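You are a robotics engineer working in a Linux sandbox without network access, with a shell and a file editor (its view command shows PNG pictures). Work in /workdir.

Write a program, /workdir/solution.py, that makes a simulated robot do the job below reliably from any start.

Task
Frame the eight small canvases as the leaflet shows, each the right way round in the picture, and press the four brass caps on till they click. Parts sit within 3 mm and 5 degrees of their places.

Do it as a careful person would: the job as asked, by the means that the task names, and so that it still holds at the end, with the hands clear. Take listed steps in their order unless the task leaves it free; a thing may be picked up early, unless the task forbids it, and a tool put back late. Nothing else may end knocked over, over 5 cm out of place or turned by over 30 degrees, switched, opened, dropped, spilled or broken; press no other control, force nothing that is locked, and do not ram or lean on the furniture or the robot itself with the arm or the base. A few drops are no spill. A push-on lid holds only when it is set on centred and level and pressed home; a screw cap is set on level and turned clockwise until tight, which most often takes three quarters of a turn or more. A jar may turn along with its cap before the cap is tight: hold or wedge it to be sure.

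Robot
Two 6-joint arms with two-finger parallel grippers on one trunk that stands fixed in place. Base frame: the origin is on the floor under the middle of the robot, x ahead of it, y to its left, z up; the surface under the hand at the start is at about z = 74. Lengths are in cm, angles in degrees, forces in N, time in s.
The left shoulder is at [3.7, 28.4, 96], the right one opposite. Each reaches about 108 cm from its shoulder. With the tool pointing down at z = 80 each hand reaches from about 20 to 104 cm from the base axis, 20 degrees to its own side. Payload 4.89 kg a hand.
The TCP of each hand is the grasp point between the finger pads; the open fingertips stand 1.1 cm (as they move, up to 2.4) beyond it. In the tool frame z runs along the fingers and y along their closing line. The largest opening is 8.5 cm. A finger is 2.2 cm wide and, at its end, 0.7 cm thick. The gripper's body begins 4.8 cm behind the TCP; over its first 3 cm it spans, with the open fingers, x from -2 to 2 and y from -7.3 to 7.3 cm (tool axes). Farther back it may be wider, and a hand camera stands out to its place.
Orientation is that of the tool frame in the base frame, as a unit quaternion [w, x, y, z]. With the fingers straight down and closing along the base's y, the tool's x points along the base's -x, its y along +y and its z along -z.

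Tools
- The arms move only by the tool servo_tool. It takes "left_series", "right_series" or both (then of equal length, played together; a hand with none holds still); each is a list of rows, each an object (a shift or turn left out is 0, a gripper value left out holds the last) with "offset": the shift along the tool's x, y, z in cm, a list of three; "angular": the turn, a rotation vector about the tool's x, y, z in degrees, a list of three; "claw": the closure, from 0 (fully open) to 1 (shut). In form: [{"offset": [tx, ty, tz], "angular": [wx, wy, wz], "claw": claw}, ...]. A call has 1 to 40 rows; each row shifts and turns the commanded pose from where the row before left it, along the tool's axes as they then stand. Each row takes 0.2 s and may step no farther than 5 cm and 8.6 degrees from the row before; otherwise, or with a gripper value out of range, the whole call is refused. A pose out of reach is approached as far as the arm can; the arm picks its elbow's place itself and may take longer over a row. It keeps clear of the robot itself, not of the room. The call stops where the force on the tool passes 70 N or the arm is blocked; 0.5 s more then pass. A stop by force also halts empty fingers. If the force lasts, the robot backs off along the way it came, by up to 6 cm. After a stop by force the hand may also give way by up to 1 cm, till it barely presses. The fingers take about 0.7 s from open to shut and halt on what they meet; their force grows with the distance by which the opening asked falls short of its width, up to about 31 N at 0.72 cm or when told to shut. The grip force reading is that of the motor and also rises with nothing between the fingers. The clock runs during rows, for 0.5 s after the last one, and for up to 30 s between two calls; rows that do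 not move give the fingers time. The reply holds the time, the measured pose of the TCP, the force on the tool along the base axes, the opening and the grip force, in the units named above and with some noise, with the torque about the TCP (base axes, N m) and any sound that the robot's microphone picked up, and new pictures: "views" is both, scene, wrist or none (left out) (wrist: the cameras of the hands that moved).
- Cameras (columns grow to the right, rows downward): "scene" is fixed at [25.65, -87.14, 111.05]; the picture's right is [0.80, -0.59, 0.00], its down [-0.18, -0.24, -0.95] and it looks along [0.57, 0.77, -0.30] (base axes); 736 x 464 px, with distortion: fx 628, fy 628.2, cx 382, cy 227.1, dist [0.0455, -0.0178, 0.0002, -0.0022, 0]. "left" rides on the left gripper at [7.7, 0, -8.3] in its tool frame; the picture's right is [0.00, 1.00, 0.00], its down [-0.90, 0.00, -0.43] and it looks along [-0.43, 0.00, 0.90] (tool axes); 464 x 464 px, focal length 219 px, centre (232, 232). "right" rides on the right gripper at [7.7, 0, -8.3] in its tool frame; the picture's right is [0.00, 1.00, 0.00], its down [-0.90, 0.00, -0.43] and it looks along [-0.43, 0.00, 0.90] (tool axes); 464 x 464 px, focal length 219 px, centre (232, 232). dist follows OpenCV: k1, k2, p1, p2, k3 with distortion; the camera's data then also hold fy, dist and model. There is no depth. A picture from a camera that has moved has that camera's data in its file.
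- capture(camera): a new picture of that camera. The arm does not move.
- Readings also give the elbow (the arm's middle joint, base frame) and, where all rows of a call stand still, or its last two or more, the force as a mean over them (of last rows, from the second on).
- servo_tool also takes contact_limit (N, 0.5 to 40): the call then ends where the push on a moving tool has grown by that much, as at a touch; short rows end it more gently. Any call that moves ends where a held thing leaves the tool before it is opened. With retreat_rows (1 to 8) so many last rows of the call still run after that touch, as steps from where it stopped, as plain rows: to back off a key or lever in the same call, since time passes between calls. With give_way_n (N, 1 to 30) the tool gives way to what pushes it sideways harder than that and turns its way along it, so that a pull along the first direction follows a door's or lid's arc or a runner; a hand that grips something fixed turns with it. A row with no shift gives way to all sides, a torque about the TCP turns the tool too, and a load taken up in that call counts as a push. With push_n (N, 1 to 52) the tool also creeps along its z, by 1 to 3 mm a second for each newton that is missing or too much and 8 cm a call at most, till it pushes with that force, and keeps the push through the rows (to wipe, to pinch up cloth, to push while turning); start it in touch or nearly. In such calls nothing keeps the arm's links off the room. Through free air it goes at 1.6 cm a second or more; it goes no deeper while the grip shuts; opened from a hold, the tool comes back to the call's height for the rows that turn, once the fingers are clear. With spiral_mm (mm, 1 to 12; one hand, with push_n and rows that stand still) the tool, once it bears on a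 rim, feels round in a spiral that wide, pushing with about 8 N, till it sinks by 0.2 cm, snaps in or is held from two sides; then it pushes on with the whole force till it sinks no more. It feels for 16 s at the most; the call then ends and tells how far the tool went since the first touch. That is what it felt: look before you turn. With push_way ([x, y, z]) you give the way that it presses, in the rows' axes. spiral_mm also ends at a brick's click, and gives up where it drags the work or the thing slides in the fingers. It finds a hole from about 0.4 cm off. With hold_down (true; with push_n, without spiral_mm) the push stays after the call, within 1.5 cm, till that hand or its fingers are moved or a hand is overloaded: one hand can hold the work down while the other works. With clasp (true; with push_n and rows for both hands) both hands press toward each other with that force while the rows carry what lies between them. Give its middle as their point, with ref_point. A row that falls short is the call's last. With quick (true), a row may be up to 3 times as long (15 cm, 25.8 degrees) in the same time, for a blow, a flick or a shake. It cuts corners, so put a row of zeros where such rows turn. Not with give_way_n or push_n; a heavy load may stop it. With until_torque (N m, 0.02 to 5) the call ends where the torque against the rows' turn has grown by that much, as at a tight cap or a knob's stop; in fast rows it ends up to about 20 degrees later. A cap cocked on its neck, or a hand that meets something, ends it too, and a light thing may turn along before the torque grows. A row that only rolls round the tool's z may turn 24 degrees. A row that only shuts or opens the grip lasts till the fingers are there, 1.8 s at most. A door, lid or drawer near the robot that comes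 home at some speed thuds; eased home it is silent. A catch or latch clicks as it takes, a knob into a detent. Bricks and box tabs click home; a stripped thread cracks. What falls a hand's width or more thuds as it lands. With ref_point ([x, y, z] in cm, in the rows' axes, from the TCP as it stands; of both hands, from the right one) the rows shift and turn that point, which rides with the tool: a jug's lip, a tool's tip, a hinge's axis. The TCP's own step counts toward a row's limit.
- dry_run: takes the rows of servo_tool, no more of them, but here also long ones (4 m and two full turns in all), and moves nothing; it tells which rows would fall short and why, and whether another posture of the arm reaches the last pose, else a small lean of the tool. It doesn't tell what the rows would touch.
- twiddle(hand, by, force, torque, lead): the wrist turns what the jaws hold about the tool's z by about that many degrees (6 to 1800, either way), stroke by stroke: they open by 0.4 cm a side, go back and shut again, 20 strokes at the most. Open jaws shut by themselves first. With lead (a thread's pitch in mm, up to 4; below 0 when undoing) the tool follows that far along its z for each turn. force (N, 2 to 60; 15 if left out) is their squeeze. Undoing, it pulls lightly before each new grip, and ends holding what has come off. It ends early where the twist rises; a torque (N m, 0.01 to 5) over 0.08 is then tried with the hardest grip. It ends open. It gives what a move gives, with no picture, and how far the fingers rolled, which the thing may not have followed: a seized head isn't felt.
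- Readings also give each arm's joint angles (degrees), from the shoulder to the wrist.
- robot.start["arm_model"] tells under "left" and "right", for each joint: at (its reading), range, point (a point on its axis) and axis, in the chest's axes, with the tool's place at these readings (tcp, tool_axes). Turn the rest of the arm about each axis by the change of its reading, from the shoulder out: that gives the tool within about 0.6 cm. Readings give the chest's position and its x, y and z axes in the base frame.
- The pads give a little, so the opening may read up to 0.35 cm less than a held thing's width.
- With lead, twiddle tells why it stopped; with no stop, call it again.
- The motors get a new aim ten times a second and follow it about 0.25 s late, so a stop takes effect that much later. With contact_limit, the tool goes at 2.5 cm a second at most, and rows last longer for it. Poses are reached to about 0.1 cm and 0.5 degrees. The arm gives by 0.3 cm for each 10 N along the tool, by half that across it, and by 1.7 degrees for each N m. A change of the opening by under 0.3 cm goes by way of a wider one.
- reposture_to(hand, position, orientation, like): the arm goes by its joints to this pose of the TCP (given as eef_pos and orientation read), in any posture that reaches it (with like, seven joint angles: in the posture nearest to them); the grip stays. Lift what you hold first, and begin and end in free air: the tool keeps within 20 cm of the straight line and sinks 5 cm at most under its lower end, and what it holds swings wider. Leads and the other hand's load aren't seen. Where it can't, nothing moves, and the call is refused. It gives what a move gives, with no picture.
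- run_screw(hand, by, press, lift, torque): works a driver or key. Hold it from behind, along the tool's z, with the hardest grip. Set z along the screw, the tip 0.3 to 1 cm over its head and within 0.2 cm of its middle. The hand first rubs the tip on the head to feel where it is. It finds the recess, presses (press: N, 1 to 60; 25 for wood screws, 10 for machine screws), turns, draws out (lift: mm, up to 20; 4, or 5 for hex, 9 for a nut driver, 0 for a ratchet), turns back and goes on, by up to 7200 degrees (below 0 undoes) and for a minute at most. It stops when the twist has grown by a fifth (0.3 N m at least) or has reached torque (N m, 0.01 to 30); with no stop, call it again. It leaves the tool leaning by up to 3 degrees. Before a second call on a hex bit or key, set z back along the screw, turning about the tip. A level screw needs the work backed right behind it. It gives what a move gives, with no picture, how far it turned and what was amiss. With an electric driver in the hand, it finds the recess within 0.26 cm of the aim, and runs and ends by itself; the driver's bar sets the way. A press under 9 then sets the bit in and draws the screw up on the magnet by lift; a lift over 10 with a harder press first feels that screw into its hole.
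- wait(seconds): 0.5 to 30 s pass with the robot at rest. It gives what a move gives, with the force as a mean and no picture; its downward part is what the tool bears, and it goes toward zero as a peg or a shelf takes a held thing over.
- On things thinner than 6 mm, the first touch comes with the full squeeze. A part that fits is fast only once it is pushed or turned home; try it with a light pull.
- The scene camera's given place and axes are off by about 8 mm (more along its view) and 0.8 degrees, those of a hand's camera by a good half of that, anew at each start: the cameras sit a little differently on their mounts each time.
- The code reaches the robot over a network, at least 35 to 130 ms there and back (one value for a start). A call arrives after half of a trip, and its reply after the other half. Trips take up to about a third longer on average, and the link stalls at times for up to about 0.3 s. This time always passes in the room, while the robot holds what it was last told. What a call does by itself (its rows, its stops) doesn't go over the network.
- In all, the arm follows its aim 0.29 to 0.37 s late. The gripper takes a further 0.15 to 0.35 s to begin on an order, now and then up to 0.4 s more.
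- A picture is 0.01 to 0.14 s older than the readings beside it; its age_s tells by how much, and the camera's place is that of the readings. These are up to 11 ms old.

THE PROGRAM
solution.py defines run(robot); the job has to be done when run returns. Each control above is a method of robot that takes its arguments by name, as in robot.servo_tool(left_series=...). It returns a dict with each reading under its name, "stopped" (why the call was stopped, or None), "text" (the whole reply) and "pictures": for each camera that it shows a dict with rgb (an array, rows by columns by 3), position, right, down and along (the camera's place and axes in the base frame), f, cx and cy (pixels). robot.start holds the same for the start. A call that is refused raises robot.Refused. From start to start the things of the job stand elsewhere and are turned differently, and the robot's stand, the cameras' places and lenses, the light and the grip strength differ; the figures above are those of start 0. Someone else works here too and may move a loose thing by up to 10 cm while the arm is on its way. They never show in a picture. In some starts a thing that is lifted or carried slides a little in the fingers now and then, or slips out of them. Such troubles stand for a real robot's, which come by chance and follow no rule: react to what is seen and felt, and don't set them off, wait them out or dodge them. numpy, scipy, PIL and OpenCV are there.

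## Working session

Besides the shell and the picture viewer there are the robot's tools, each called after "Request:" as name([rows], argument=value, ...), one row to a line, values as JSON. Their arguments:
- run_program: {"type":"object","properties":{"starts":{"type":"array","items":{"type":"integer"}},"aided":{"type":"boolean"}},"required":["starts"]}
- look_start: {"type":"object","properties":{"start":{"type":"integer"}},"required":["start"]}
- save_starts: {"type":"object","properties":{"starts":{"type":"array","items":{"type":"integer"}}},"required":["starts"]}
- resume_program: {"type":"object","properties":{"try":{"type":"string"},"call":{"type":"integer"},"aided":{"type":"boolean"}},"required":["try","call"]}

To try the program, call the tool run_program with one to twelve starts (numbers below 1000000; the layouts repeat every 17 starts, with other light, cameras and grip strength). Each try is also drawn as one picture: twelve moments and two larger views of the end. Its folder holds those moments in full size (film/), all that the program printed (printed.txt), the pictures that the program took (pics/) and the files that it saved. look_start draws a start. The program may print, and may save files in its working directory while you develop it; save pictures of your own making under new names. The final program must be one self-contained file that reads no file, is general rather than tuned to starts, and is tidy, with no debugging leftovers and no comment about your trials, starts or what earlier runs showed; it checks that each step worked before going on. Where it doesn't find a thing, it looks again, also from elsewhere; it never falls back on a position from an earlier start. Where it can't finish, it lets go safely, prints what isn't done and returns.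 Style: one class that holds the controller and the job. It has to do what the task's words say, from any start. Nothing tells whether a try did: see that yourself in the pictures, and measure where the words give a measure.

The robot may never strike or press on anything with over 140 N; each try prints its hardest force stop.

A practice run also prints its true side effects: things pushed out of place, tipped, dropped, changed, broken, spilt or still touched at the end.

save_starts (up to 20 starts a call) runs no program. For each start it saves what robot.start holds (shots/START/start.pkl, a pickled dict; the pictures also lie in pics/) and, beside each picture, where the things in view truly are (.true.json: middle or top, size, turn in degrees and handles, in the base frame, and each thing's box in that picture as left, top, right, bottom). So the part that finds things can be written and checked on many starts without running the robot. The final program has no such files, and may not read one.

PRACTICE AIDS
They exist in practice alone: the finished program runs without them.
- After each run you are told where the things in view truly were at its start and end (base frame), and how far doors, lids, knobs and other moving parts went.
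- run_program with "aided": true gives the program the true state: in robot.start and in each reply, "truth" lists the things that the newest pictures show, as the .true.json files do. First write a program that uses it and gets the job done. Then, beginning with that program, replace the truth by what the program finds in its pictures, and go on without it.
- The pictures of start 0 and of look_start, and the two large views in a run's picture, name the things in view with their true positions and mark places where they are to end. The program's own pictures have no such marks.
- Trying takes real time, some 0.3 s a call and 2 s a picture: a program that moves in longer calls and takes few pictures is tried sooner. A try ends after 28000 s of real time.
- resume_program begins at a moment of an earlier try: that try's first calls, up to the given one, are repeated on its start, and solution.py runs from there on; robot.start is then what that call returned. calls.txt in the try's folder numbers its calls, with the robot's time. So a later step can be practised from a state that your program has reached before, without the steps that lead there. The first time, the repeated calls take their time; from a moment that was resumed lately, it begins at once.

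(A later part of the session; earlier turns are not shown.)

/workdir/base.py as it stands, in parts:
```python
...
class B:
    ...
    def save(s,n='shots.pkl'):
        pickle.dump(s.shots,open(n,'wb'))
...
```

View /workdir/v/ends_039.png

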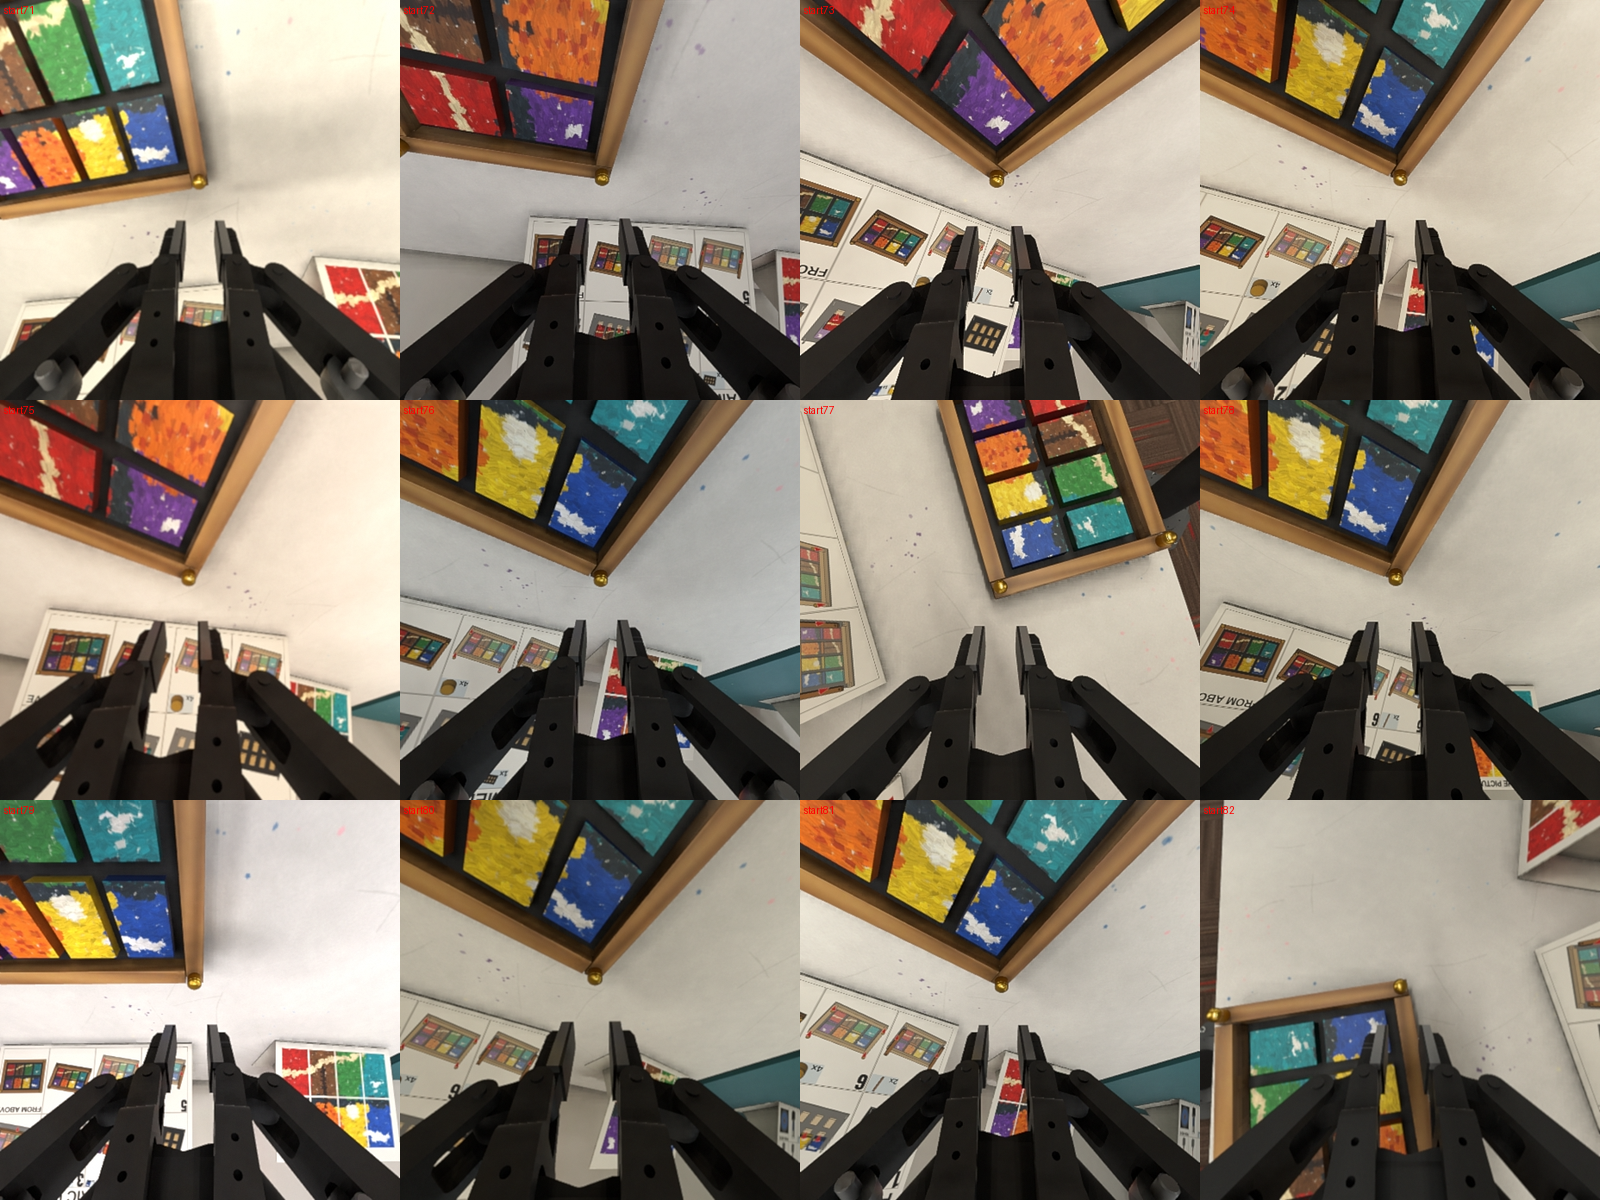

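```bash
cd /workdir && cat > dev/ends2.py <<'EOF'
import sys, glob, numpy as np
from PIL import Image, ImageDraw
run=sys.argv[1]
ds=sorted(glob.glob(f'/workdir/runs/{run}_start*'), key=lambda d:int(d.split('start')[-1]))
W,H=480,300
sheet=Image.new('RGB',(W*3,H*((len(ds)+2)//3)))
for i,d in enumerate(ds):
    film=np.array(Image.open(d+'/film.png').convert('RGB'))[600:1000,:640].astype(int)
    m=(film[...,0]>235)&(film[...,1]<40)&(film[...,2]>235)
    ys,xs=np.nonzero(m)
    cx,cy=(xs.min()+xs.max())/2,(ys.min()+ys.max())/2
    w=max((xs.max()-xs.min())*0.58,(ys.max()-ys.min())*0.58*W/H)
    im=Image.open(sorted(glob.glob(d+'/film/*.png'))[-1]).convert('RGB').crop((int(cx-w),int(cy-w*H/W),int(cx+w),int(cy+w*H/W))).resize((W,H),Image.LANCZOS)
    ImageDraw.Draw(im).text((4,4),d.split('_')[-1],fill=(255,0,0))
    sheet.paste(im,(i%3*W,i//3*H))
sheet.save(f'/workdir/v/ends2_{run}.png')
EOF
python dev/ends2.py 039
```

```text
(no output)
```

View /workdir/v/ends2_039.png

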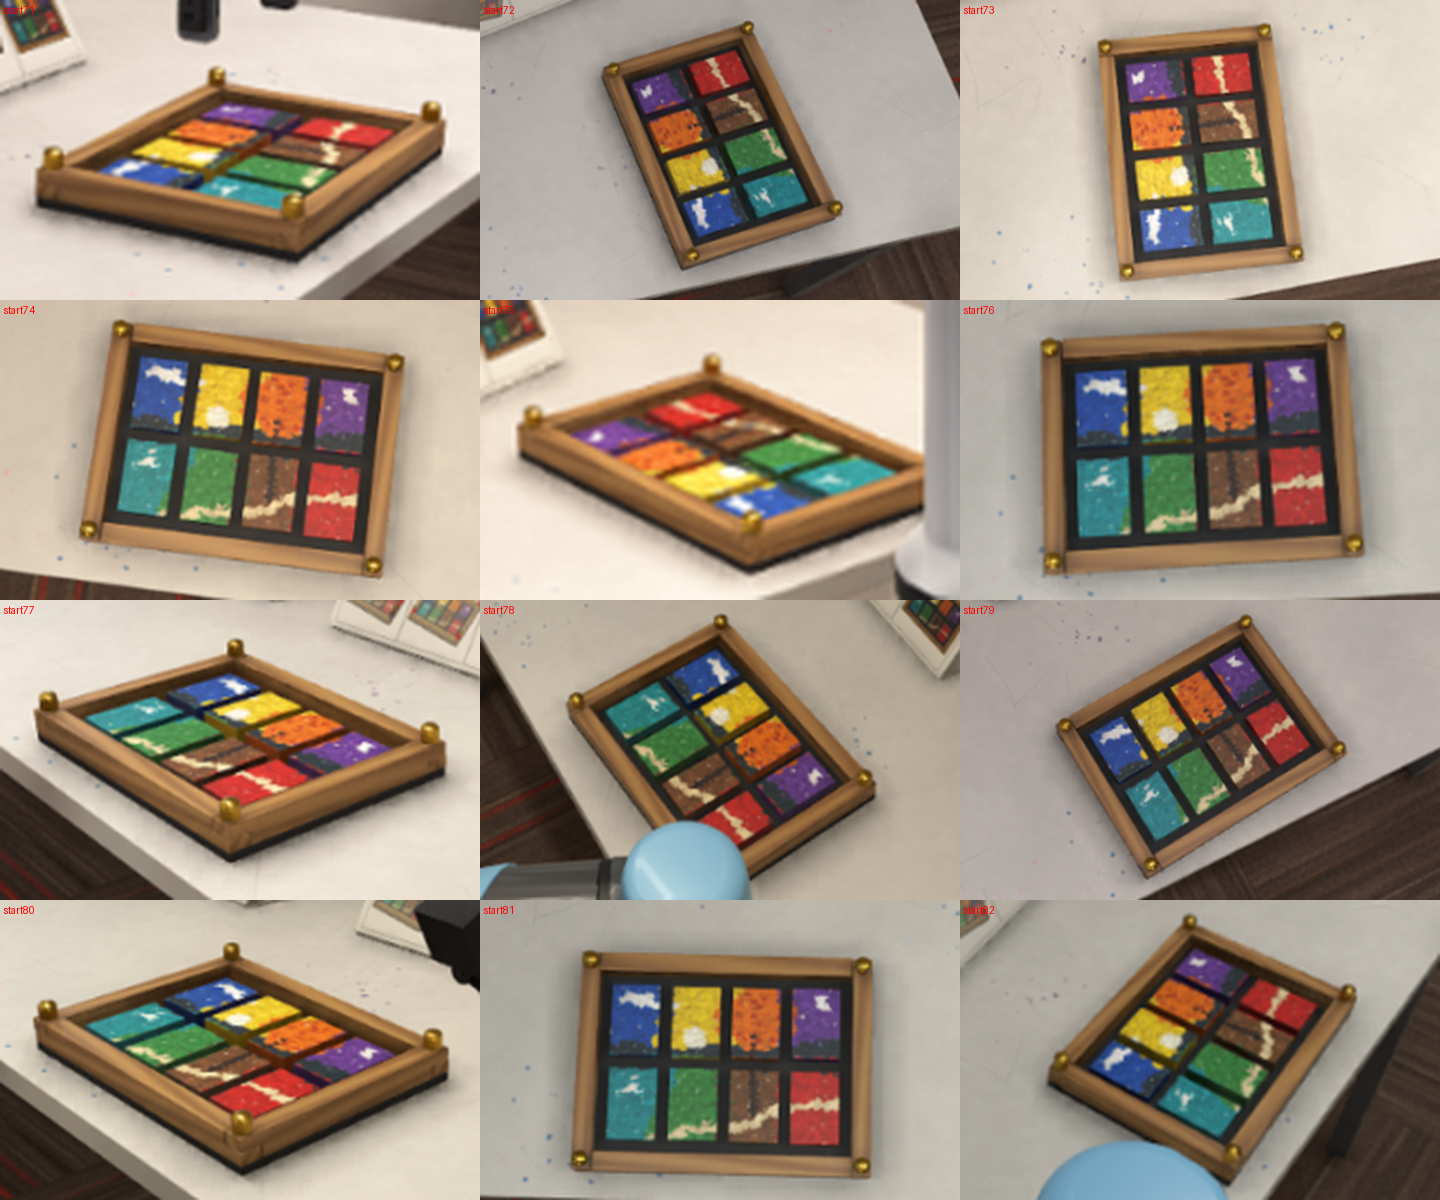

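```bash
cd /workdir && mkdir -p dev/bak/v039 && cp dev/[a-e]_*.py dev/src.py dev/bak/v039/ && cp solution.py dev/bak/v039/solution.py && wc -l dev/[a-e]_*.py && sed -n 1,420p dev/e_job.py
```

```text
  118 dev/a_head.py
  345 dev/b_geo.py
  319 dev/c_vis.py
  392 dev/d_ctl.py
  665 dev/e_job.py
 1839 total

    # ------------------------------------------------------------ planning

    def places(self, part):
        """The free places for a part, as poses on the board."""
        level = BOARD[2]
        if part.kind == 'canvas':
            free = [flat(*SLOTS[COLOURS.index(part.name)], level)]
        elif part.name == 'long rail':
            free = [flat(0, side * PINS[0][1], level) for side in (1, -1)]
        elif part.name == 'short rail':
            free = [flat(side * PINS[0][0], 0, level, 90) for side in (1, -1)]
        else:
            free = [flat(x, y, level + RAILS['long rail'][2]) for x, y in PINS]
        taken = [other.place for other in self.parts if other.name == part.name and other.place is not None]
        return [place for place in free if all(np.linalg.norm((place - t)[:2, 3]) > 1 for t in taken)]

    def holds(self, choices, pose, cloud=None, placing=False):
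        """For each hand and style, the cheapest of these grips that works on a part at a pose."""
        best = {}
        for hand, grip in product(SIDES, choices):
            tool = pose @ grip.tool
            cost = grip.cost / 2 + strain(self.arms[hand], tool)
            key = (hand, grip.style)
            if cost >= best.get(key, (np.inf,))[0] or (placing and grip.banked):
                continue
            if cloud is not None:
                opening = grip.width + 0.5 if placing else grip.opening
                room = self.room_for(tool, grip.width, opening, cloud)
                cost += np.inf if room < 0.1 else 0.0 if placing else 3 * max(0.9 - room, 0)
            if cost < best.get(key, (np.inf,))[0]:
                best[key] = (cost, grip)
        return best

    def plan(self, part):
        """Chooses hand and grip, and a place on the board or else a spot for a new grip."""
        cloud = self.cloud(part)
        picks = self.holds(grips(part), part.pose, cloud)
        if not picks:
            raise RuntimeError('no grip reaches it')
        if part.roll:
            return self.plan_righting(part, picks, cloud)
        settings = [(self.holds(grips(part), self.board.pose @ place, cloud, True), place)
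                    for place in self.places(part)]
        settings = [(options, place) for options, place in settings if options]
        if not settings:
            raise RuntimeError('its place is out of reach')
        direct = [(picks[key][0] + options[key][0], key, place)
                  for options, place in settings for key in options if key in picks]
        cost, key, place = min(direct, key=lambda entry: entry[0], default=(np.inf, None, None))
        first = min(picks, key=lambda way: picks[way][0])
        options = min((options for options, _ in settings), key=lambda o: min(c for c, _ in o.values()))
        if cost > picks[first][0] + min(c for c, _ in options.values()) + 4.5:
            spot = self.stopover(part, first, options, cloud)
            if spot is not None:
                return SimpleNamespace(hand=first[0], grip=picks[first][1], place=None, spot=spot)
        if key is None:
            raise RuntimeError('no way to bring it to its place')
        return SimpleNamespace(hand=key[0], grip=picks[key][1], place=place, spot=None)

    def plan_righting(self, part, picks, cloud):
        """Chooses hand and grip, and a spot for tipping the part or else for a new grip."""
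        onward = {(hand, 'tipping'): (0.0, None) for hand in SIDES}
        for way in sorted(picks, key=lambda way: (way[1] != 'tipping', picks[way][0])):
            hand, grip = way[0], picks[way][1]
            if onward.pop(way, None):
                spot = self.tipping_spot(part, self.arms[hand], grip, cloud)
            else:
                spot = self.stopover(part, way, onward, cloud) if onward else None
            if spot is not None:
                return SimpleNamespace(hand=hand, grip=grip, place=None, spot=spot)
        raise RuntimeError('there is no room to set it upright')

    def tipping_spot(self, part, arm, grip, cloud):
        """A spot where the hand can tilt across the arm's plane, which keeps the wrist off the table."""
        def effort(spot):
            tool = spot @ tipping(part) @ grip.tool
            room = self.room_for(tool, grip.width, grip.opening, cloud)
            return (strain(arm, spot @ grip.tool) + strain(arm, tool) + (np.inf if room < 1 else max(4 - room, 0))
                    + 10 * abs(tool[:2, 2] @ unit(spot[:2, 3] - arm.base[:2])))

        return self.free_spot(part, cloud, effort)

    def stopover(self, part, way, onward, cloud):
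        """A free spot where a part held one way can be laid down and taken up another way."""
        hand, style = way
        seats = grips(part)
        arriving = [grip for grip in seats if grip.style == style]
        leaving = sorted(((cost + grip.cost / 2, side, grip) for (side, kept), (cost, _) in onward.items()
                          for grip in seats if grip.style == kept), key=lambda entry: entry[0])[:12]

        def effort(spot):
            return (min(strain(self.arms[hand], spot @ grip.tool) for grip in arriving)
                    + min(rest + strain(self.arms[side], spot @ grip.tool) for rest, side, grip in leaving))

        return self.free_spot(part, cloud, effort, 360 if part.kind == 'cap' and not part.roll else 30)

    def free_spot(self, part, cloud, effort, turn=30):
        """The best pose for a part on the open table: near by, roomy and of little effort."""
        ground = np.unique(np.round(cloud * (1, 1, 0)), axis=0)
        best, lowest = None, np.inf
        for x, y, yaw in product(range(66, 92, 3), range(-54, 58, 3), range(0, 360, turn)):
            spot = flat(x, y, TABLE, yaw)
            cost = np.linalg.norm((spot - part.pose)[:2, 3]) / 40
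            if cost >= lowest:
                continue
            room, margin = self.footing(part, spot, ground[(abs(ground[:, :2] - (x, y)) < 20).all(1)])
            cost += max(4.5 - room, 0) + max(5 - margin, 0) / 2
            if min(room, margin) >= 2 and cost < lowest:
                cost += effort(spot)
                if cost < lowest:
                    best, lowest = spot, cost
        return best

    def board_station(self):
        """Where the board can slide to, so that the arms reach it best and it crowds no loose part."""
        riding = [part for part in self.others(self.board) if aloft(part)]
        ground = np.unique(np.round(self.cloud(self.board, *riding) * (2, 2, 0)) / 2, axis=0)
        start = self.board.pose
        least = min(1.0, self.footing(self.board, start, ground)[0] - 0.2)
        jobs = [(place[:3, 3], int(part.pose[1, 3] < 0), part.kind == 'rail', 1 / len(self.places(part)))
                for part in self.others(self.board) for place in self.places(part)]
        if not jobs:
            return start
        points, hands, rails, shares = (np.array(values) for values in zip(*jobs))
        shoulders = np.array([self.arms[hand].base for hand in SIDES])
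        stations = []
        for dx, dy, turn in product(range(-16, 4), range(-20, 21, 2), range(-24, 25, 4)):
            pose = flat(dx, dy) @ start @ flat(yaw=turn)
            room, margin = self.footing(self.board, pose, ground)
            if (margin > 2 and room > least) or not (dx or dy or turn):
                spans = np.linalg.norm((carried(pose, points)[:, None] - shoulders)[..., :2], axis=2)
                cost = (shares * (1 + 3 * rails)) @ np.maximum(spans[range(len(hands)), hands] - 89, 0) ** 2 / 30
                cost += rails @ np.maximum(spans.min(1) - 90.5, 0) ** 2 / 4
                cost += max(5 - margin, 0) ** 2 / 4 + 12 * max(2.7 - room, 0) ** 2
                cost += np.hypot(dx, dy) / 10 + abs(turn) / 20 + bool(dx or dy or turn)
                stations.append((cost, dx, dy, turn))
        for _, dx, dy, turn in sorted(stations):
            poses = (flat(s * dx, s * dy) @ start @ flat(yaw=s * turn) for s in np.linspace(1, 0.1, 10))
            if all(self.footing(self.board, pose, ground)[0] > least for pose in poses):
                return flat(dx, dy) @ start @ flat(yaw=turn)
        return start

    def handle(self, station):
        """The best hand, tool pose on the board and width for sliding the board to a station.

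        It is held by a bare block, or by the canvas on one.
        """
        choices = []
        for canvas, hand, yaw, lean in product(self.parts[:len(SLOTS)], SIDES, (90, 270), (0, -12, 12)):
            if canvas.place is None:
                place, width, height = self.places(canvas)[0], BLOCK[0], 0.12
            else:
                place, width, height = canvas.place, CANVAS[0], 1.05
            seat = place @ backed(pointing(0, 0, height + abs(lean) / 50, yaw, lean), fingertip(width))
            cost = sum(strain(self.arms[hand], pose @ seat) for pose in (self.board.pose, station))
            cost += abs(place[0, 3]) / 3 + abs(lean) / 12 + (hand != self.working) / 2
            choices.append((cost, hand, seat, width))
        return min(choices, key=lambda choice: choice[0])[1:]

    # ------------------------------------------------------------ handling

    def draw_board_near(self):
        """Slides the board to where it is easy to work on."""
        for _ in range(3):
            station = self.board_station()
            if np.allclose(station, self.board.pose):
                return
            hand, seat, width = self.handle(station)
            opening = width + (1.2 if width == BLOCK[0] else 0.6)
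            view = self.travel(hand, backed(self.board.pose @ seat, 9), opening, True)
            if not self.all_there(view):
                continue
            if not (self.track_board(view)
                    and self.track_board(self.move(hand, backed(self.board.pose @ seat, 2), look=True))):
                self.search(self.board)
                continue
            gripped = not self.go(hand, self.board.pose @ seat, 0.4, contact_limit=5)
            if gripped:
                self.grip(hand, 0)
                gripped = abs(self.gap(hand) - width) < 0.4
            if gripped:
                self.go(hand, station @ seat, 0.6, contact_limit=15)
                self.board.pose = levelled(self.tool(hand) @ inverse(seat), TABLE)
            self.grip(hand, opening)
            if not self.track_board(self.move(hand, backed(self.aim[hand], 11), look=True)):
                self.search(self.board)

    def all_there(self, view):
        """Searches for the things on the table that a picture should show but doesn't; True if none."""
        missing = []
        for thing in self.others():
            fit = fit_model(thing, thing.pose, [view], self.others(thing), LYING / 4, (6, 3, 2))
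            if fit.seen > 30 and fit.support < 0.2 and not aloft(thing):
                thing.sure = False
                missing.append(thing)
        for thing in missing:
            self.search(thing)
        return not missing

    def spot_again(self, part, view):
        """Finds a loose part in a new picture; True if it and its neighbours are about where they were."""
        before = part.pose
        fit = self.check(part, before, [view])
        if not fit:
            self.search(part)
            return False
        round_ = part.kind == 'cap' and part.roll != 90
        part.pose = fit.pose @ flat(yaw=round_ * (yaw_of(before) - yaw_of(fit.pose)))
        return self.all_there(view) and np.linalg.norm((fit.pose - before)[:2, 3]) < 0.8

    def pick(self, part):
        """Takes up a part, looking at it twice on the way down, and returns the plan for it."""
        for _ in range(4):
            plan = self.plan(part)
            hand, grip = plan.hand, plan.grip
            if not self.spot_again(part, self.travel(hand, backed(part.pose @ grip.tool, 9), grip.opening, True)):
                continue
            view = self.move(hand, backed(part.pose @ grip.tool, part.size[2] + 0.6), look=True)
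            if self.spot_again(part, view):
                break
        else:
            raise RuntimeError('it keeps moving')
        if part.kind == 'canvas':
            part.faces = [(np.eye(4), face_seen(view, part.pose))]
        self.grasp(part, hand, grip)
        if part.kind == 'rail' and not part.roll:
            self.gauge(self.arrive(hand, [], look=True))
        return plan

    def grasp(self, part, hand, grip):
        """Lowers the open fingers round a part and closes them on it."""
        tool = part.pose @ grip.tool
        self.move(hand, backed(tool, part.size[2]))
        if self.go(hand, tool, 0.4, contact_limit=5) and (self.tool(hand) - tool)[2, 3] > 0.45:
            raise RuntimeError('the fingers met something')
        self.grip(hand, 0)
        if not grip.width - 0.35 < self.gap(hand) < grip.opening - 0.6:
            raise RuntimeError('the fingers did not close on it')
        error = step_between(tool, self.tool(hand)) * (1, 0, 1, 0, 1, 0)
        self.held = SimpleNamespace(part=part, hand=hand, seat=inverse(grip.tool @ stepped(error)),
                                    width=grip.width, origin=part.pose, gauged=False, askew=False)
        self.clicked = False

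    def rescue(self, part):
        """Lifts a rail or cap off what it fell on and lays it on the open table."""
        picks = self.holds(deep_grips(part), part.pose, self.cloud(part))
        if not picks:
            raise RuntimeError('no grip reaches it where it fell')
        (hand, _), (_, grip) = min(picks.items(), key=lambda pick: pick[1][0])
        self.travel(hand, backed(part.pose @ grip.tool, 9), grip.opening)
        self.grasp(part, hand, grip)
        self.put_aside()
        part.sure = False

    def level_rail(self):
        """Raises the low end of a tilted rail, which could otherwise jam on a pin when it is lifted."""
        held = self.held
        pose = held.part.pose
        if held.part.kind == 'rail' and abs(pose[2, 0]) > 0.025:
            end = flat(np.sign(pose[2, 0]) * (held.part.size[0] - LAP) / 2)
            self.move(held.hand, levelled(pose @ end, (pose @ end)[2, 3]) @ inverse(held.seat @ end), pace=0.4)

    def kept_low(self, poses, cloud):
        """A level path for the held part, let down as near as is safe to the table and what stands on it."""
        width = self.held.width
        steps = np.linspace((poses[-1] @ self.held.seat)[2, 3] - TABLE - 0.8, 0, 6)
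        drops = np.array([next((by for by in steps if self.room_for(raised(pose, -by), width, width, cloud) > 1.5), 0)
                          for pose in poses])
        apart = abs(np.subtract.outer(*2 * [np.arange(len(poses))]))
        return [raised(pose, -by) for pose, by in zip(poses, (drops + 2 * np.maximum(apart - 1, 0)).min(1))]

    def carry(self, goal):
        """Lifts the held part clear of the pins and brings it over a pose; returns that pose.

        An upright rail or cap is turned whichever way suits the arm. A cap could roll off the table
        if it fell far, so it goes low and slowly.
        """
        held, arm = self.held, self.arms[self.held.hand]
        part, cloud = held.part, self.cloud(held.part)
        turns = [0] if part.roll else {'canvas': [0], 'rail': [0, 180], 'cap': range(0, 360, 5)}[part.kind]

        def cost(pose):
            tool = pose @ inverse(held.seat)
            spare, _, spin = posture(arm, tool)
            return (min(strain(arm, tool), 50 - spare) + abs(spin - posture(arm, self.aim[held.hand])[2]) / 400
                    + 30 * max(0.2 - self.room_for(tool, held.width, held.width + 0.5, cloud), 0))

        goal = min((goal @ flat(yaw=turn) for turn in turns), key=cost)
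        self.level_rail()
        height = TABLE + PIN_TOP + (4 if held.askew else CLEARANCE[part.kind])
        start = raised(self.aim[held.hand], max(height - carried(part.pose, slab(part.size))[:, 2].min(), 0))
        end = raised(goal, height - goal[2, 3]) @ inverse(held.seat)
        if part.kind == 'cap':
            start, *poses = self.kept_low([start] + self.route(held.hand, start, end, 2.5), cloud)
        else:
            poses = self.route(held.hand, start, end)
        self.move(held.hand, start, pace=1.5)
        self.arrive(held.hand, poses)
        return goal

    def gauge(self, view):
        """Measures how the held part sits in the fingers, between whose pads it may have slid.

        Once a rail has been measured, what is likely to change is its tilt about the pads.
        """
        held = self.held
        part, start = held.part, view.tool @ held.seat
        if part.kind == 'canvas':
            across = abs(held.seat[1, :3]) > 0.5
            sliding = np.r_[~across, across]
            fit = fit_model(part, start, [view], [], np.where(sliding, (0.6, 0.6, 0.6, 6, 6, 6), 0.2),
                            (12, 6, 3, 2), brush_terms)
            fit.pose = start @ stepped(step_between(start, fit.pose) * sliding)
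        else:
            slack = GRIPPED[part.kind]
            if part.kind == 'rail' and held.gauged:
                x, _, z = np.radians(carried(inverse(held.seat), (0, 0, 1.8)))
                slack = np.vstack([np.diag(slack * (1, 1, 0.5, 1, 1, 1)), 4 * np.array([-z, 0, x, 0, 1, 0])])
            firm = fit_model(part, start, [view], self.others(part), slack, (12, 8, 4, 3, 2, 2))
            slid = fit_model(part, start, [view], self.others(part), SLID[part.kind], (20, 14, 10, 6, 4, 2, 2))
            fit = slid if slid.support > firm.support + 0.15 else firm
            held.askew = fit.seen > 30 and fit.support < 0.25
        if fit.support > 0.6:
            held.seat, held.gauged = inverse(view.tool) @ fit.pose, True
            part.pose = fit.pose

    def let_go(self):
        """Opens the fingers, backs off and returns a picture from there."""
        held, self.held = self.held, None
        self.grip(held.hand, min(max(held.width, self.gap(held.hand)) + 0.4, OPEN))
        self.move(held.hand, backed(self.aim[held.hand], 2.5), pace=1.2)
        return self.move(held.hand, backed(self.aim[held.hand], 8), look=True)

    def lay_down(self, spot):
        held = self.held
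        spot = self.carry(spot)
        view = self.arrive(held.hand, [], look=True)
        self.gauge(view)
        self.level_rail()
        if not self.all_there(view) or self.go(held.hand, raised(spot, 1.2) @ inverse(held.seat), 0.4, contact_limit=6):
            raise RuntimeError('the spot for it may not be free')
        self.go(held.hand, raised(spot, -0.6) @ inverse(held.seat), 0.15, contact_limit=2.5)
        self.let_go()
        held.part.pose = spot

    def tip_over(self, spot):
        """Sets the held part down on its edge and lets it settle on its next side."""
        hand, part = self.held.hand, self.held.part
        tool = self.carry(spot) @ tipping(part) @ inverse(self.held.seat)
        self.move(hand, raised(tool, 3))
        self.move(hand, raised(tool, 1))
        self.go(hand, raised(tool, -0.6), 0.15, contact_limit=2.5)
        self.let_go()
        part.pose, part.sure = spot, False

    def line_up(self, goal):
        """Brings the held part to a pose close by, and again with a small swing if it lands askew."""
        held = self.held
        tool = goal @ inverse(held.seat)
        self.move(held.hand, tool)
        for _ in range(6):
            if np.radians(abs(step_between(goal, held.part.pose)[5])) * held.part.size[0] < 0.06:
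                return
            self.arrive(held.hand, [raised(tool, 0.12) @ flat(yaw=0.7), tool])

    def take_aim(self, place, height):
        """Measures the held part and the board in one picture; False if the board has moved.

        A rail or cap is held a little to one side for it, where it hides no edge.
        """
        held = self.held
        pose = raised(self.board.pose @ place, height)
        outward = self.board.pose[:3, :2] @ unit(place[:2, 3])
        asides = [flat(*(out * outward)) @ pose for out in ASIDES[held.part.kind]]
        pose = next((aside for aside in asides if self.table_margin(aside[None, :3, 3]) > 2.5
                     and posture(self.arms[held.hand], aside @ inverse(held.seat))[0] > 0.3), pose)
        view = self.move(held.hand, pose @ inverse(held.seat), look=True)
        self.gauge(view)
        if held.askew:
            raise RuntimeError('it sits askew in the fingers')
        return self.track_board(view)

    def fit(self, place):
        """Brings the held part over its place, lines it up by sight and lowers it home by feel."""
        held = self.held
        hand, part = held.hand, held.part
        place = inverse(self.board.pose) @ self.carry(self.board.pose @ place)
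        entry = BLOCK[2] if part.kind == 'canvas' else PIN_TOP - place[2, 3] - part.low[0, 2]
        hover = entry + CLEARANCE[part.kind] + part.low[0, 2]
        seat = {'canvas': self.seat_canvas, 'rail': self.seat_rail, 'cap': self.seat_cap}[part.kind]
        for attempt in range(5):
            if not self.take_aim(place, hover):
                self.search(self.board)
                place = inverse(self.board.pose) @ self.carry(self.board.pose @ place)
                if posture(self.arms[hand], raised(self.board.pose @ place, hover) @ inverse(held.seat))[0] < 0.2:
                    raise RuntimeError('its place is now out of reach')
                self.take_aim(place, hover)
            radius, angle = 0.08 * np.sqrt(max(attempt - 1, 0)), 2.4 * attempt
            goal = flat(radius * np.cos(angle), radius * np.sin(angle)) @ self.board.pose @ place
            self.move(hand, raised(goal, hover) @ inverse(held.seat))
            self.line_up(raised(goal, entry + (0.8 if part.kind == 'rail' else 0.4)))
            if seat(goal @ inverse(held.seat), entry):
                return place
            if part.kind == 'rail':
                self.gauge(self.arrive(hand, [], look=True))
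                self.level_rail()
            self.move(hand, raised(self.aim[hand], goal[2, 3] + hover - part.pose[2, 3]), pace=0.5)
        raise RuntimeError('it would not go home')

    def set_down(self, tool):
        """Lowers the hand till it touches; True if that is at the given pose."""
        hand = self.held.hand
        self.go(hand, raised(tool, -0.5), 0.2, contact_limit=5)
        return self.tool(hand)[2, 3] - tool[2, 3] < 0.45

    def seat_canvas(self, tool, entry):
        return not self.go(self.held.hand, raised(tool, entry - 0.5), 0.09, contact_limit=4) and self.set_down(tool)

    def step_past(self, tool, level):
```

```bash
cd /workdir && sed -n 420,900p dev/e_job.py
```

```text
    def step_past(self, tool, level):
        """Steps a rail down past a level. If it comes to rest there, tells the twist on the hand.

        The twist can't grow beyond the little that turns the rail between the pads.
        """
        hand = self.held.hand
        most = np.clip(self.reading[f'{hand}_grip_force'] / 165, 0.14, 0.19)
        for depth in np.linspace(-0.1, 0.5, 5):
            self.move(hand, raised(tool, level - depth), pace=0.25)
            twist = self.reading[f'{hand}_torque'] @ tool[:3, 1]
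            if abs(twist) > most or self.reading[f'{hand}_wrist_force'][2] > 3.5:
                return twist
        return None

    def slide_home(self, tool):
        """Slides a rail down its pins, easing it on in steps where it catches; True if it gets home."""
        def height():
            return (self.tool(self.held.hand) - tool)[2, 3]

        for _ in range(4):
            if self.set_down(tool) or self.step_past(tool, height() - 0.2) is not None:
                break
        return height() < 0.45

    def seat_rail(self, tool, entry):
        """Lowers a rail over its pins, keeping it to the outside, where the laps have most room.

        A short rail that still rests on a shoulder is lifted and moved away from that end.
        """
        hand, part = self.held.hand, self.held.part
        outward = unit((part.pose - self.board.pose)[:3, 3] * (1, 1, 0))
        if self.step_past(tool, entry) is not None:
            return False
        if part.name == 'long rail':
            return self.slide_home(tool) and not self.go(hand, flat(*(0.15 * outward)) @ self.aim[hand])
        shoulder, shift = part.low[0, 2], 0.1 * outward
        for _ in range(4):
            self.arrive(hand, [raised(tool, shoulder + 0.3), raised(flat(*shift) @ tool, shoulder + 0.3)])
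            tool = flat(*shift) @ tool
            twist = self.step_past(tool, shoulder)
            if twist is None:
                return self.slide_home(tool)
            shift = 0.1 * np.cross(tool[:3, 1], (0, 0, 1)) * np.clip(twist / 0.19, -1, 1) + 0.05 * outward
        return False

    def seat_cap(self, tool, entry):
        """Sets a cap over its pin, feeling round if it lands on the tip, and presses it down."""
        hand = self.held.hand

        def threaded():
            return (self.tool(hand) - tool)[2, 3] < entry - 0.3

        self.go(hand, raised(tool, entry - 0.55), 0.08, contact_limit=4)
        if not threaded():
            self.servo(hand, [], still=2, push_n=9, spiral_mm=4, push_way=(-tool[2, :3]).tolist())
        if not threaded():
            return False
        return self.clicked or self.go(hand, raised(self.tool(hand), -2.5), 0.08, contact_limit=20) or self.clicked

    def press_cap(self, cap, place):
        """Presses a cap that sits on its pin home from above, with the shut fingertips."""
        options = self.holds(grips(cap), self.board.pose @ place, self.cloud(cap), True)
        if not options:
            raise RuntimeError('its place is out of reach')
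        (hand, _), (_, grip) = min(options.items(), key=lambda option: option[1][0])
        axes = (self.board.pose @ place @ grip.tool)[:3, :3]
        tip = (-np.clip(axes[2, 0] / 0.2, -0.9, 0.9), 0, fingertip(0))
        for force in (22, 35):
            tool = framed(carried(self.board.pose @ place, (0, 0, CAP[2])) - axes @ tip, axes)
            self.travel(hand, backed(raised(tool, 2), 7), 0)
            self.move(hand, raised(tool, 2))
            self.go(hand, raised(tool, -2), 0.15, contact_limit=force)
            self.move(hand, raised(tool, 2))
            self.track_board(self.move(hand, backed(raised(tool, 2), 7), OPEN, True))
            if self.clicked:
                return
        raise RuntimeError('it did not click')

    def verify(self, part, place, view):
        """Where on the board a part that was let go is seen, if that is its place."""
        for again in (False, True):
            if again:
                view = self.overlook(view.hand, *part.pose[:2, 3], 20)
            self.track_board(view)
            if part.kind == 'cap' and self.clicked:
                return place
            fit = fit_model(part, self.board.pose @ place, [view], self.others(part), SEATED, (6, 4, 2, 2),
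                            brush_terms if part.kind == 'canvas' else edge_terms)
            error = step_between(self.board.pose @ place, fit.pose)
            if fit.support > 0.5 and abs(error[:2]).max() < 0.5 and abs(error[5]) < 4:
                return place @ stepped(np.clip(error, -PLAY, PLAY))
        raise RuntimeError('it is not in its place')

    def place_under(self, part):
        """The free place in which a part lies already, or None."""
        points = slab(part.size * (0, 0, 0) if part.kind == 'cap' else part.size)
        for place, turn in product(self.places(part), (0, 180) if part.kind == 'rail' else (0,)):
            apart = carried(part.pose, points) - carried(self.board.pose @ place @ flat(yaw=turn), points)
            if (abs(apart) < (0.5, 0.5, 0.8 if part.kind == 'cap' else 0.5)).all():
                return place
        return None

    def bring(self, part):
        """Takes one part to its place, or to a spot from which it can go there."""
        place = None if part.roll else self.place_under(part)
        if place is None:
            if part.kind != 'canvas' and aloft(part):
                self.rescue(part)
                return
            self.clear_the_way(part)
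            plan = self.pick(part)
            if plan.spot is not None:
                (self.tip_over if plan.grip.style == 'tipping' else self.lay_down)(plan.spot)
                return
            place = self.fit(plan.place)
            place = self.verify(part, place, self.let_go())
        if part.kind == 'cap' and not self.clicked:
            self.press_cap(part, place)
        part.place, self.clicked = place, False
        self.board = new_board(self.board.pose, [other for other in self.parts if other.place is not None])

    def drag_clear(self, rail):
        """Drags a hemmed-in rail, with the shut fingertips on its top, if that gives it more room."""
        cloud, start = self.cloud(rail), levelled(rail.pose, TABLE)

        def room(x, y):
            return min(*self.footing(rail, start @ flat(x, y), cloud), 2.4)

        least = room(0, 0)
        gain, x, y = max((room(x, y) - least - np.hypot(x, y) / 20, x, y)
                         for x, y in product(range(-6, 7, 3), np.linspace(-3, 3, 25))
                         if all(room(share * x, share * y) > least - 0.1 for share in (0.3, 0.6)))
        tools = [start @ backed(pointing(0, 0, rail.size[2], yaw, lean), fingertip(0))
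                 for yaw, lean in product(range(0, 360, 90), range(-24, 25, 12))]
        cost, hand, tool = min(((strain(self.arms[hand], tool) + 20 * tool[2, 2], hand, tool)
                                for hand, tool in product(SIDES, tools) if self.room_for(tool, 0, 0, cloud) > 0.2),
                               key=lambda way: way[0], default=(np.inf, None, None))
        if gain < 0.25 or cost == np.inf:
            return False
        self.travel(hand, backed(raised(tool, 1.5), 8), 0)
        self.move(hand, raised(tool, 1.5))
        self.go(hand, raised(tool, -0.6), 0.15, contact_limit=4)
        self.go(hand, start @ flat(x, y) @ inverse(start) @ self.aim[hand], 0.2,
                push_n=6, push_way=(-tool[2, :3]).tolist())
        self.move(hand, raised(self.aim[hand], 1.5))
        rail.pose = start @ flat(x, y)
        self.search(rail)
        return True

    def clear_the_way(self, part):
        """Moves the board if it is hard to reach or crowds the part, and then other things that do."""
        def open_grips(*without):
            return [grip for _, grip in self.holds(grips(part), part.pose, self.cloud(part, *without)).values()]

        def crowded():
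            return all(grip.banked for grip in open_grips())

        costs = [cost for place in self.places(part)
                 for cost, _ in self.holds(grips(part), self.board.pose @ place, placing=True).values()]
        if (min(costs, default=np.inf) > 1.5 and not part.roll) or crowded():
            self.draw_board_near()
        neighbours = sorted(self.others(part, self.board),
                            key=lambda other: self.footing(part, part.pose, carried(other.pose, other.skin)))[:2]
        rails = [other for other in [part] + neighbours if other.kind == 'rail' and not aloft(other)]
        for _ in range(4):
            if not crowded() or not any(self.drag_clear(rail) for rail in rails):
                break
        if not open_grips() and open_grips(*neighbours):
            self.pick(next((other for other in neighbours if open_grips(other)), neighbours[0]))
            self.put_aside()

    def put_aside(self):
        """Lays the held part on a free spot near by, or else back where it was."""
        held = self.held
        spot = self.free_spot(held.part, self.cloud(held.part),
                              lambda spot: strain(self.arms[held.hand], spot @ inverse(held.seat)))
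        self.lay_down(held.origin if spot is None else spot)

    def put_straight_down(self):
        hand, part = self.held.hand, self.held.part
        self.go(hand, raised(self.aim[hand], TABLE - 0.6 - part.pose[2, 3]), 0.2, contact_limit=2.5)
        self.let_go()

    def back_off(self):
        hand = self.working
        if hand and self.aim[hand][2, 3] < TABLE + 11:
            self.grip(hand, max(self.gap(hand), 1) + 0.8)
            self.rise(hand)

    # ------------------------------------------------------------ the job

    def attempt(self, name, step, *arguments):
        """Runs a step and tells if it went through; if not, says why."""
        try:
            step(*arguments)
        except (RuntimeError, ValueError, self.robot.Refused) as trouble:
            print(f'{name}: {trouble}')
            return False
        return True

    def recover(self):
        """After a failed step, lays down what the hand holds and draws it back from the table."""
        for step in (self.put_aside, self.put_aside, self.put_straight_down):
            if self.held:
                self.attempt('laying down', step)
        if not self.held:
            self.attempt('backing off', self.back_off)

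    def next_part(self):
        """A part that has gone astray, or else the next in the leaflet's order, unless it is given up.

        Of like parts, one that lies on the board goes first and one that gave trouble last.
        """
        waiting = [part for part in self.parts if part.place is None]
        hopeful = [part for part in waiting if part.troubles < PATIENCE]
        astray = [part for part in hopeful if part.pose is not None and not part.sure]
        return min(astray or [part for part in hopeful if part.name == waiting[0].name],
                   key=lambda part: (not aloft(part), int(part.troubles)), default=None)

    def assemble(self):
        for _ in range(PATIENCE * len(self.parts)):
            part = self.next_part()
            if part is None or self.held:
                return
            if not part.sure:
                if not self.attempt(part.name, self.search, part):
                    part.troubles, part.pose = part.troubles + PATIENCE / 2, None
                    self.recover()
            elif self.attempt(part.name, self.bring, part):
                part.troubles += 0.45
            else:
                part.troubles, part.sure = part.troubles + 1, False
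                self.recover()

    def work(self):
        if any(self.attempt('survey', self.take_stock) for _ in range(2)):
            if not self.attempt('board', self.draw_board_near):
                self.recover()
            self.assemble()
        self.attempt('parking', self.park, self.working or 'left')
        missing = [part.name for part in self.parts if part.place is None]
        print('Not fitted: ' + ', '.join(missing) if missing else 'The picture is framed and all four caps clicked.')


def run(robot):
    Framer(robot).work()
```

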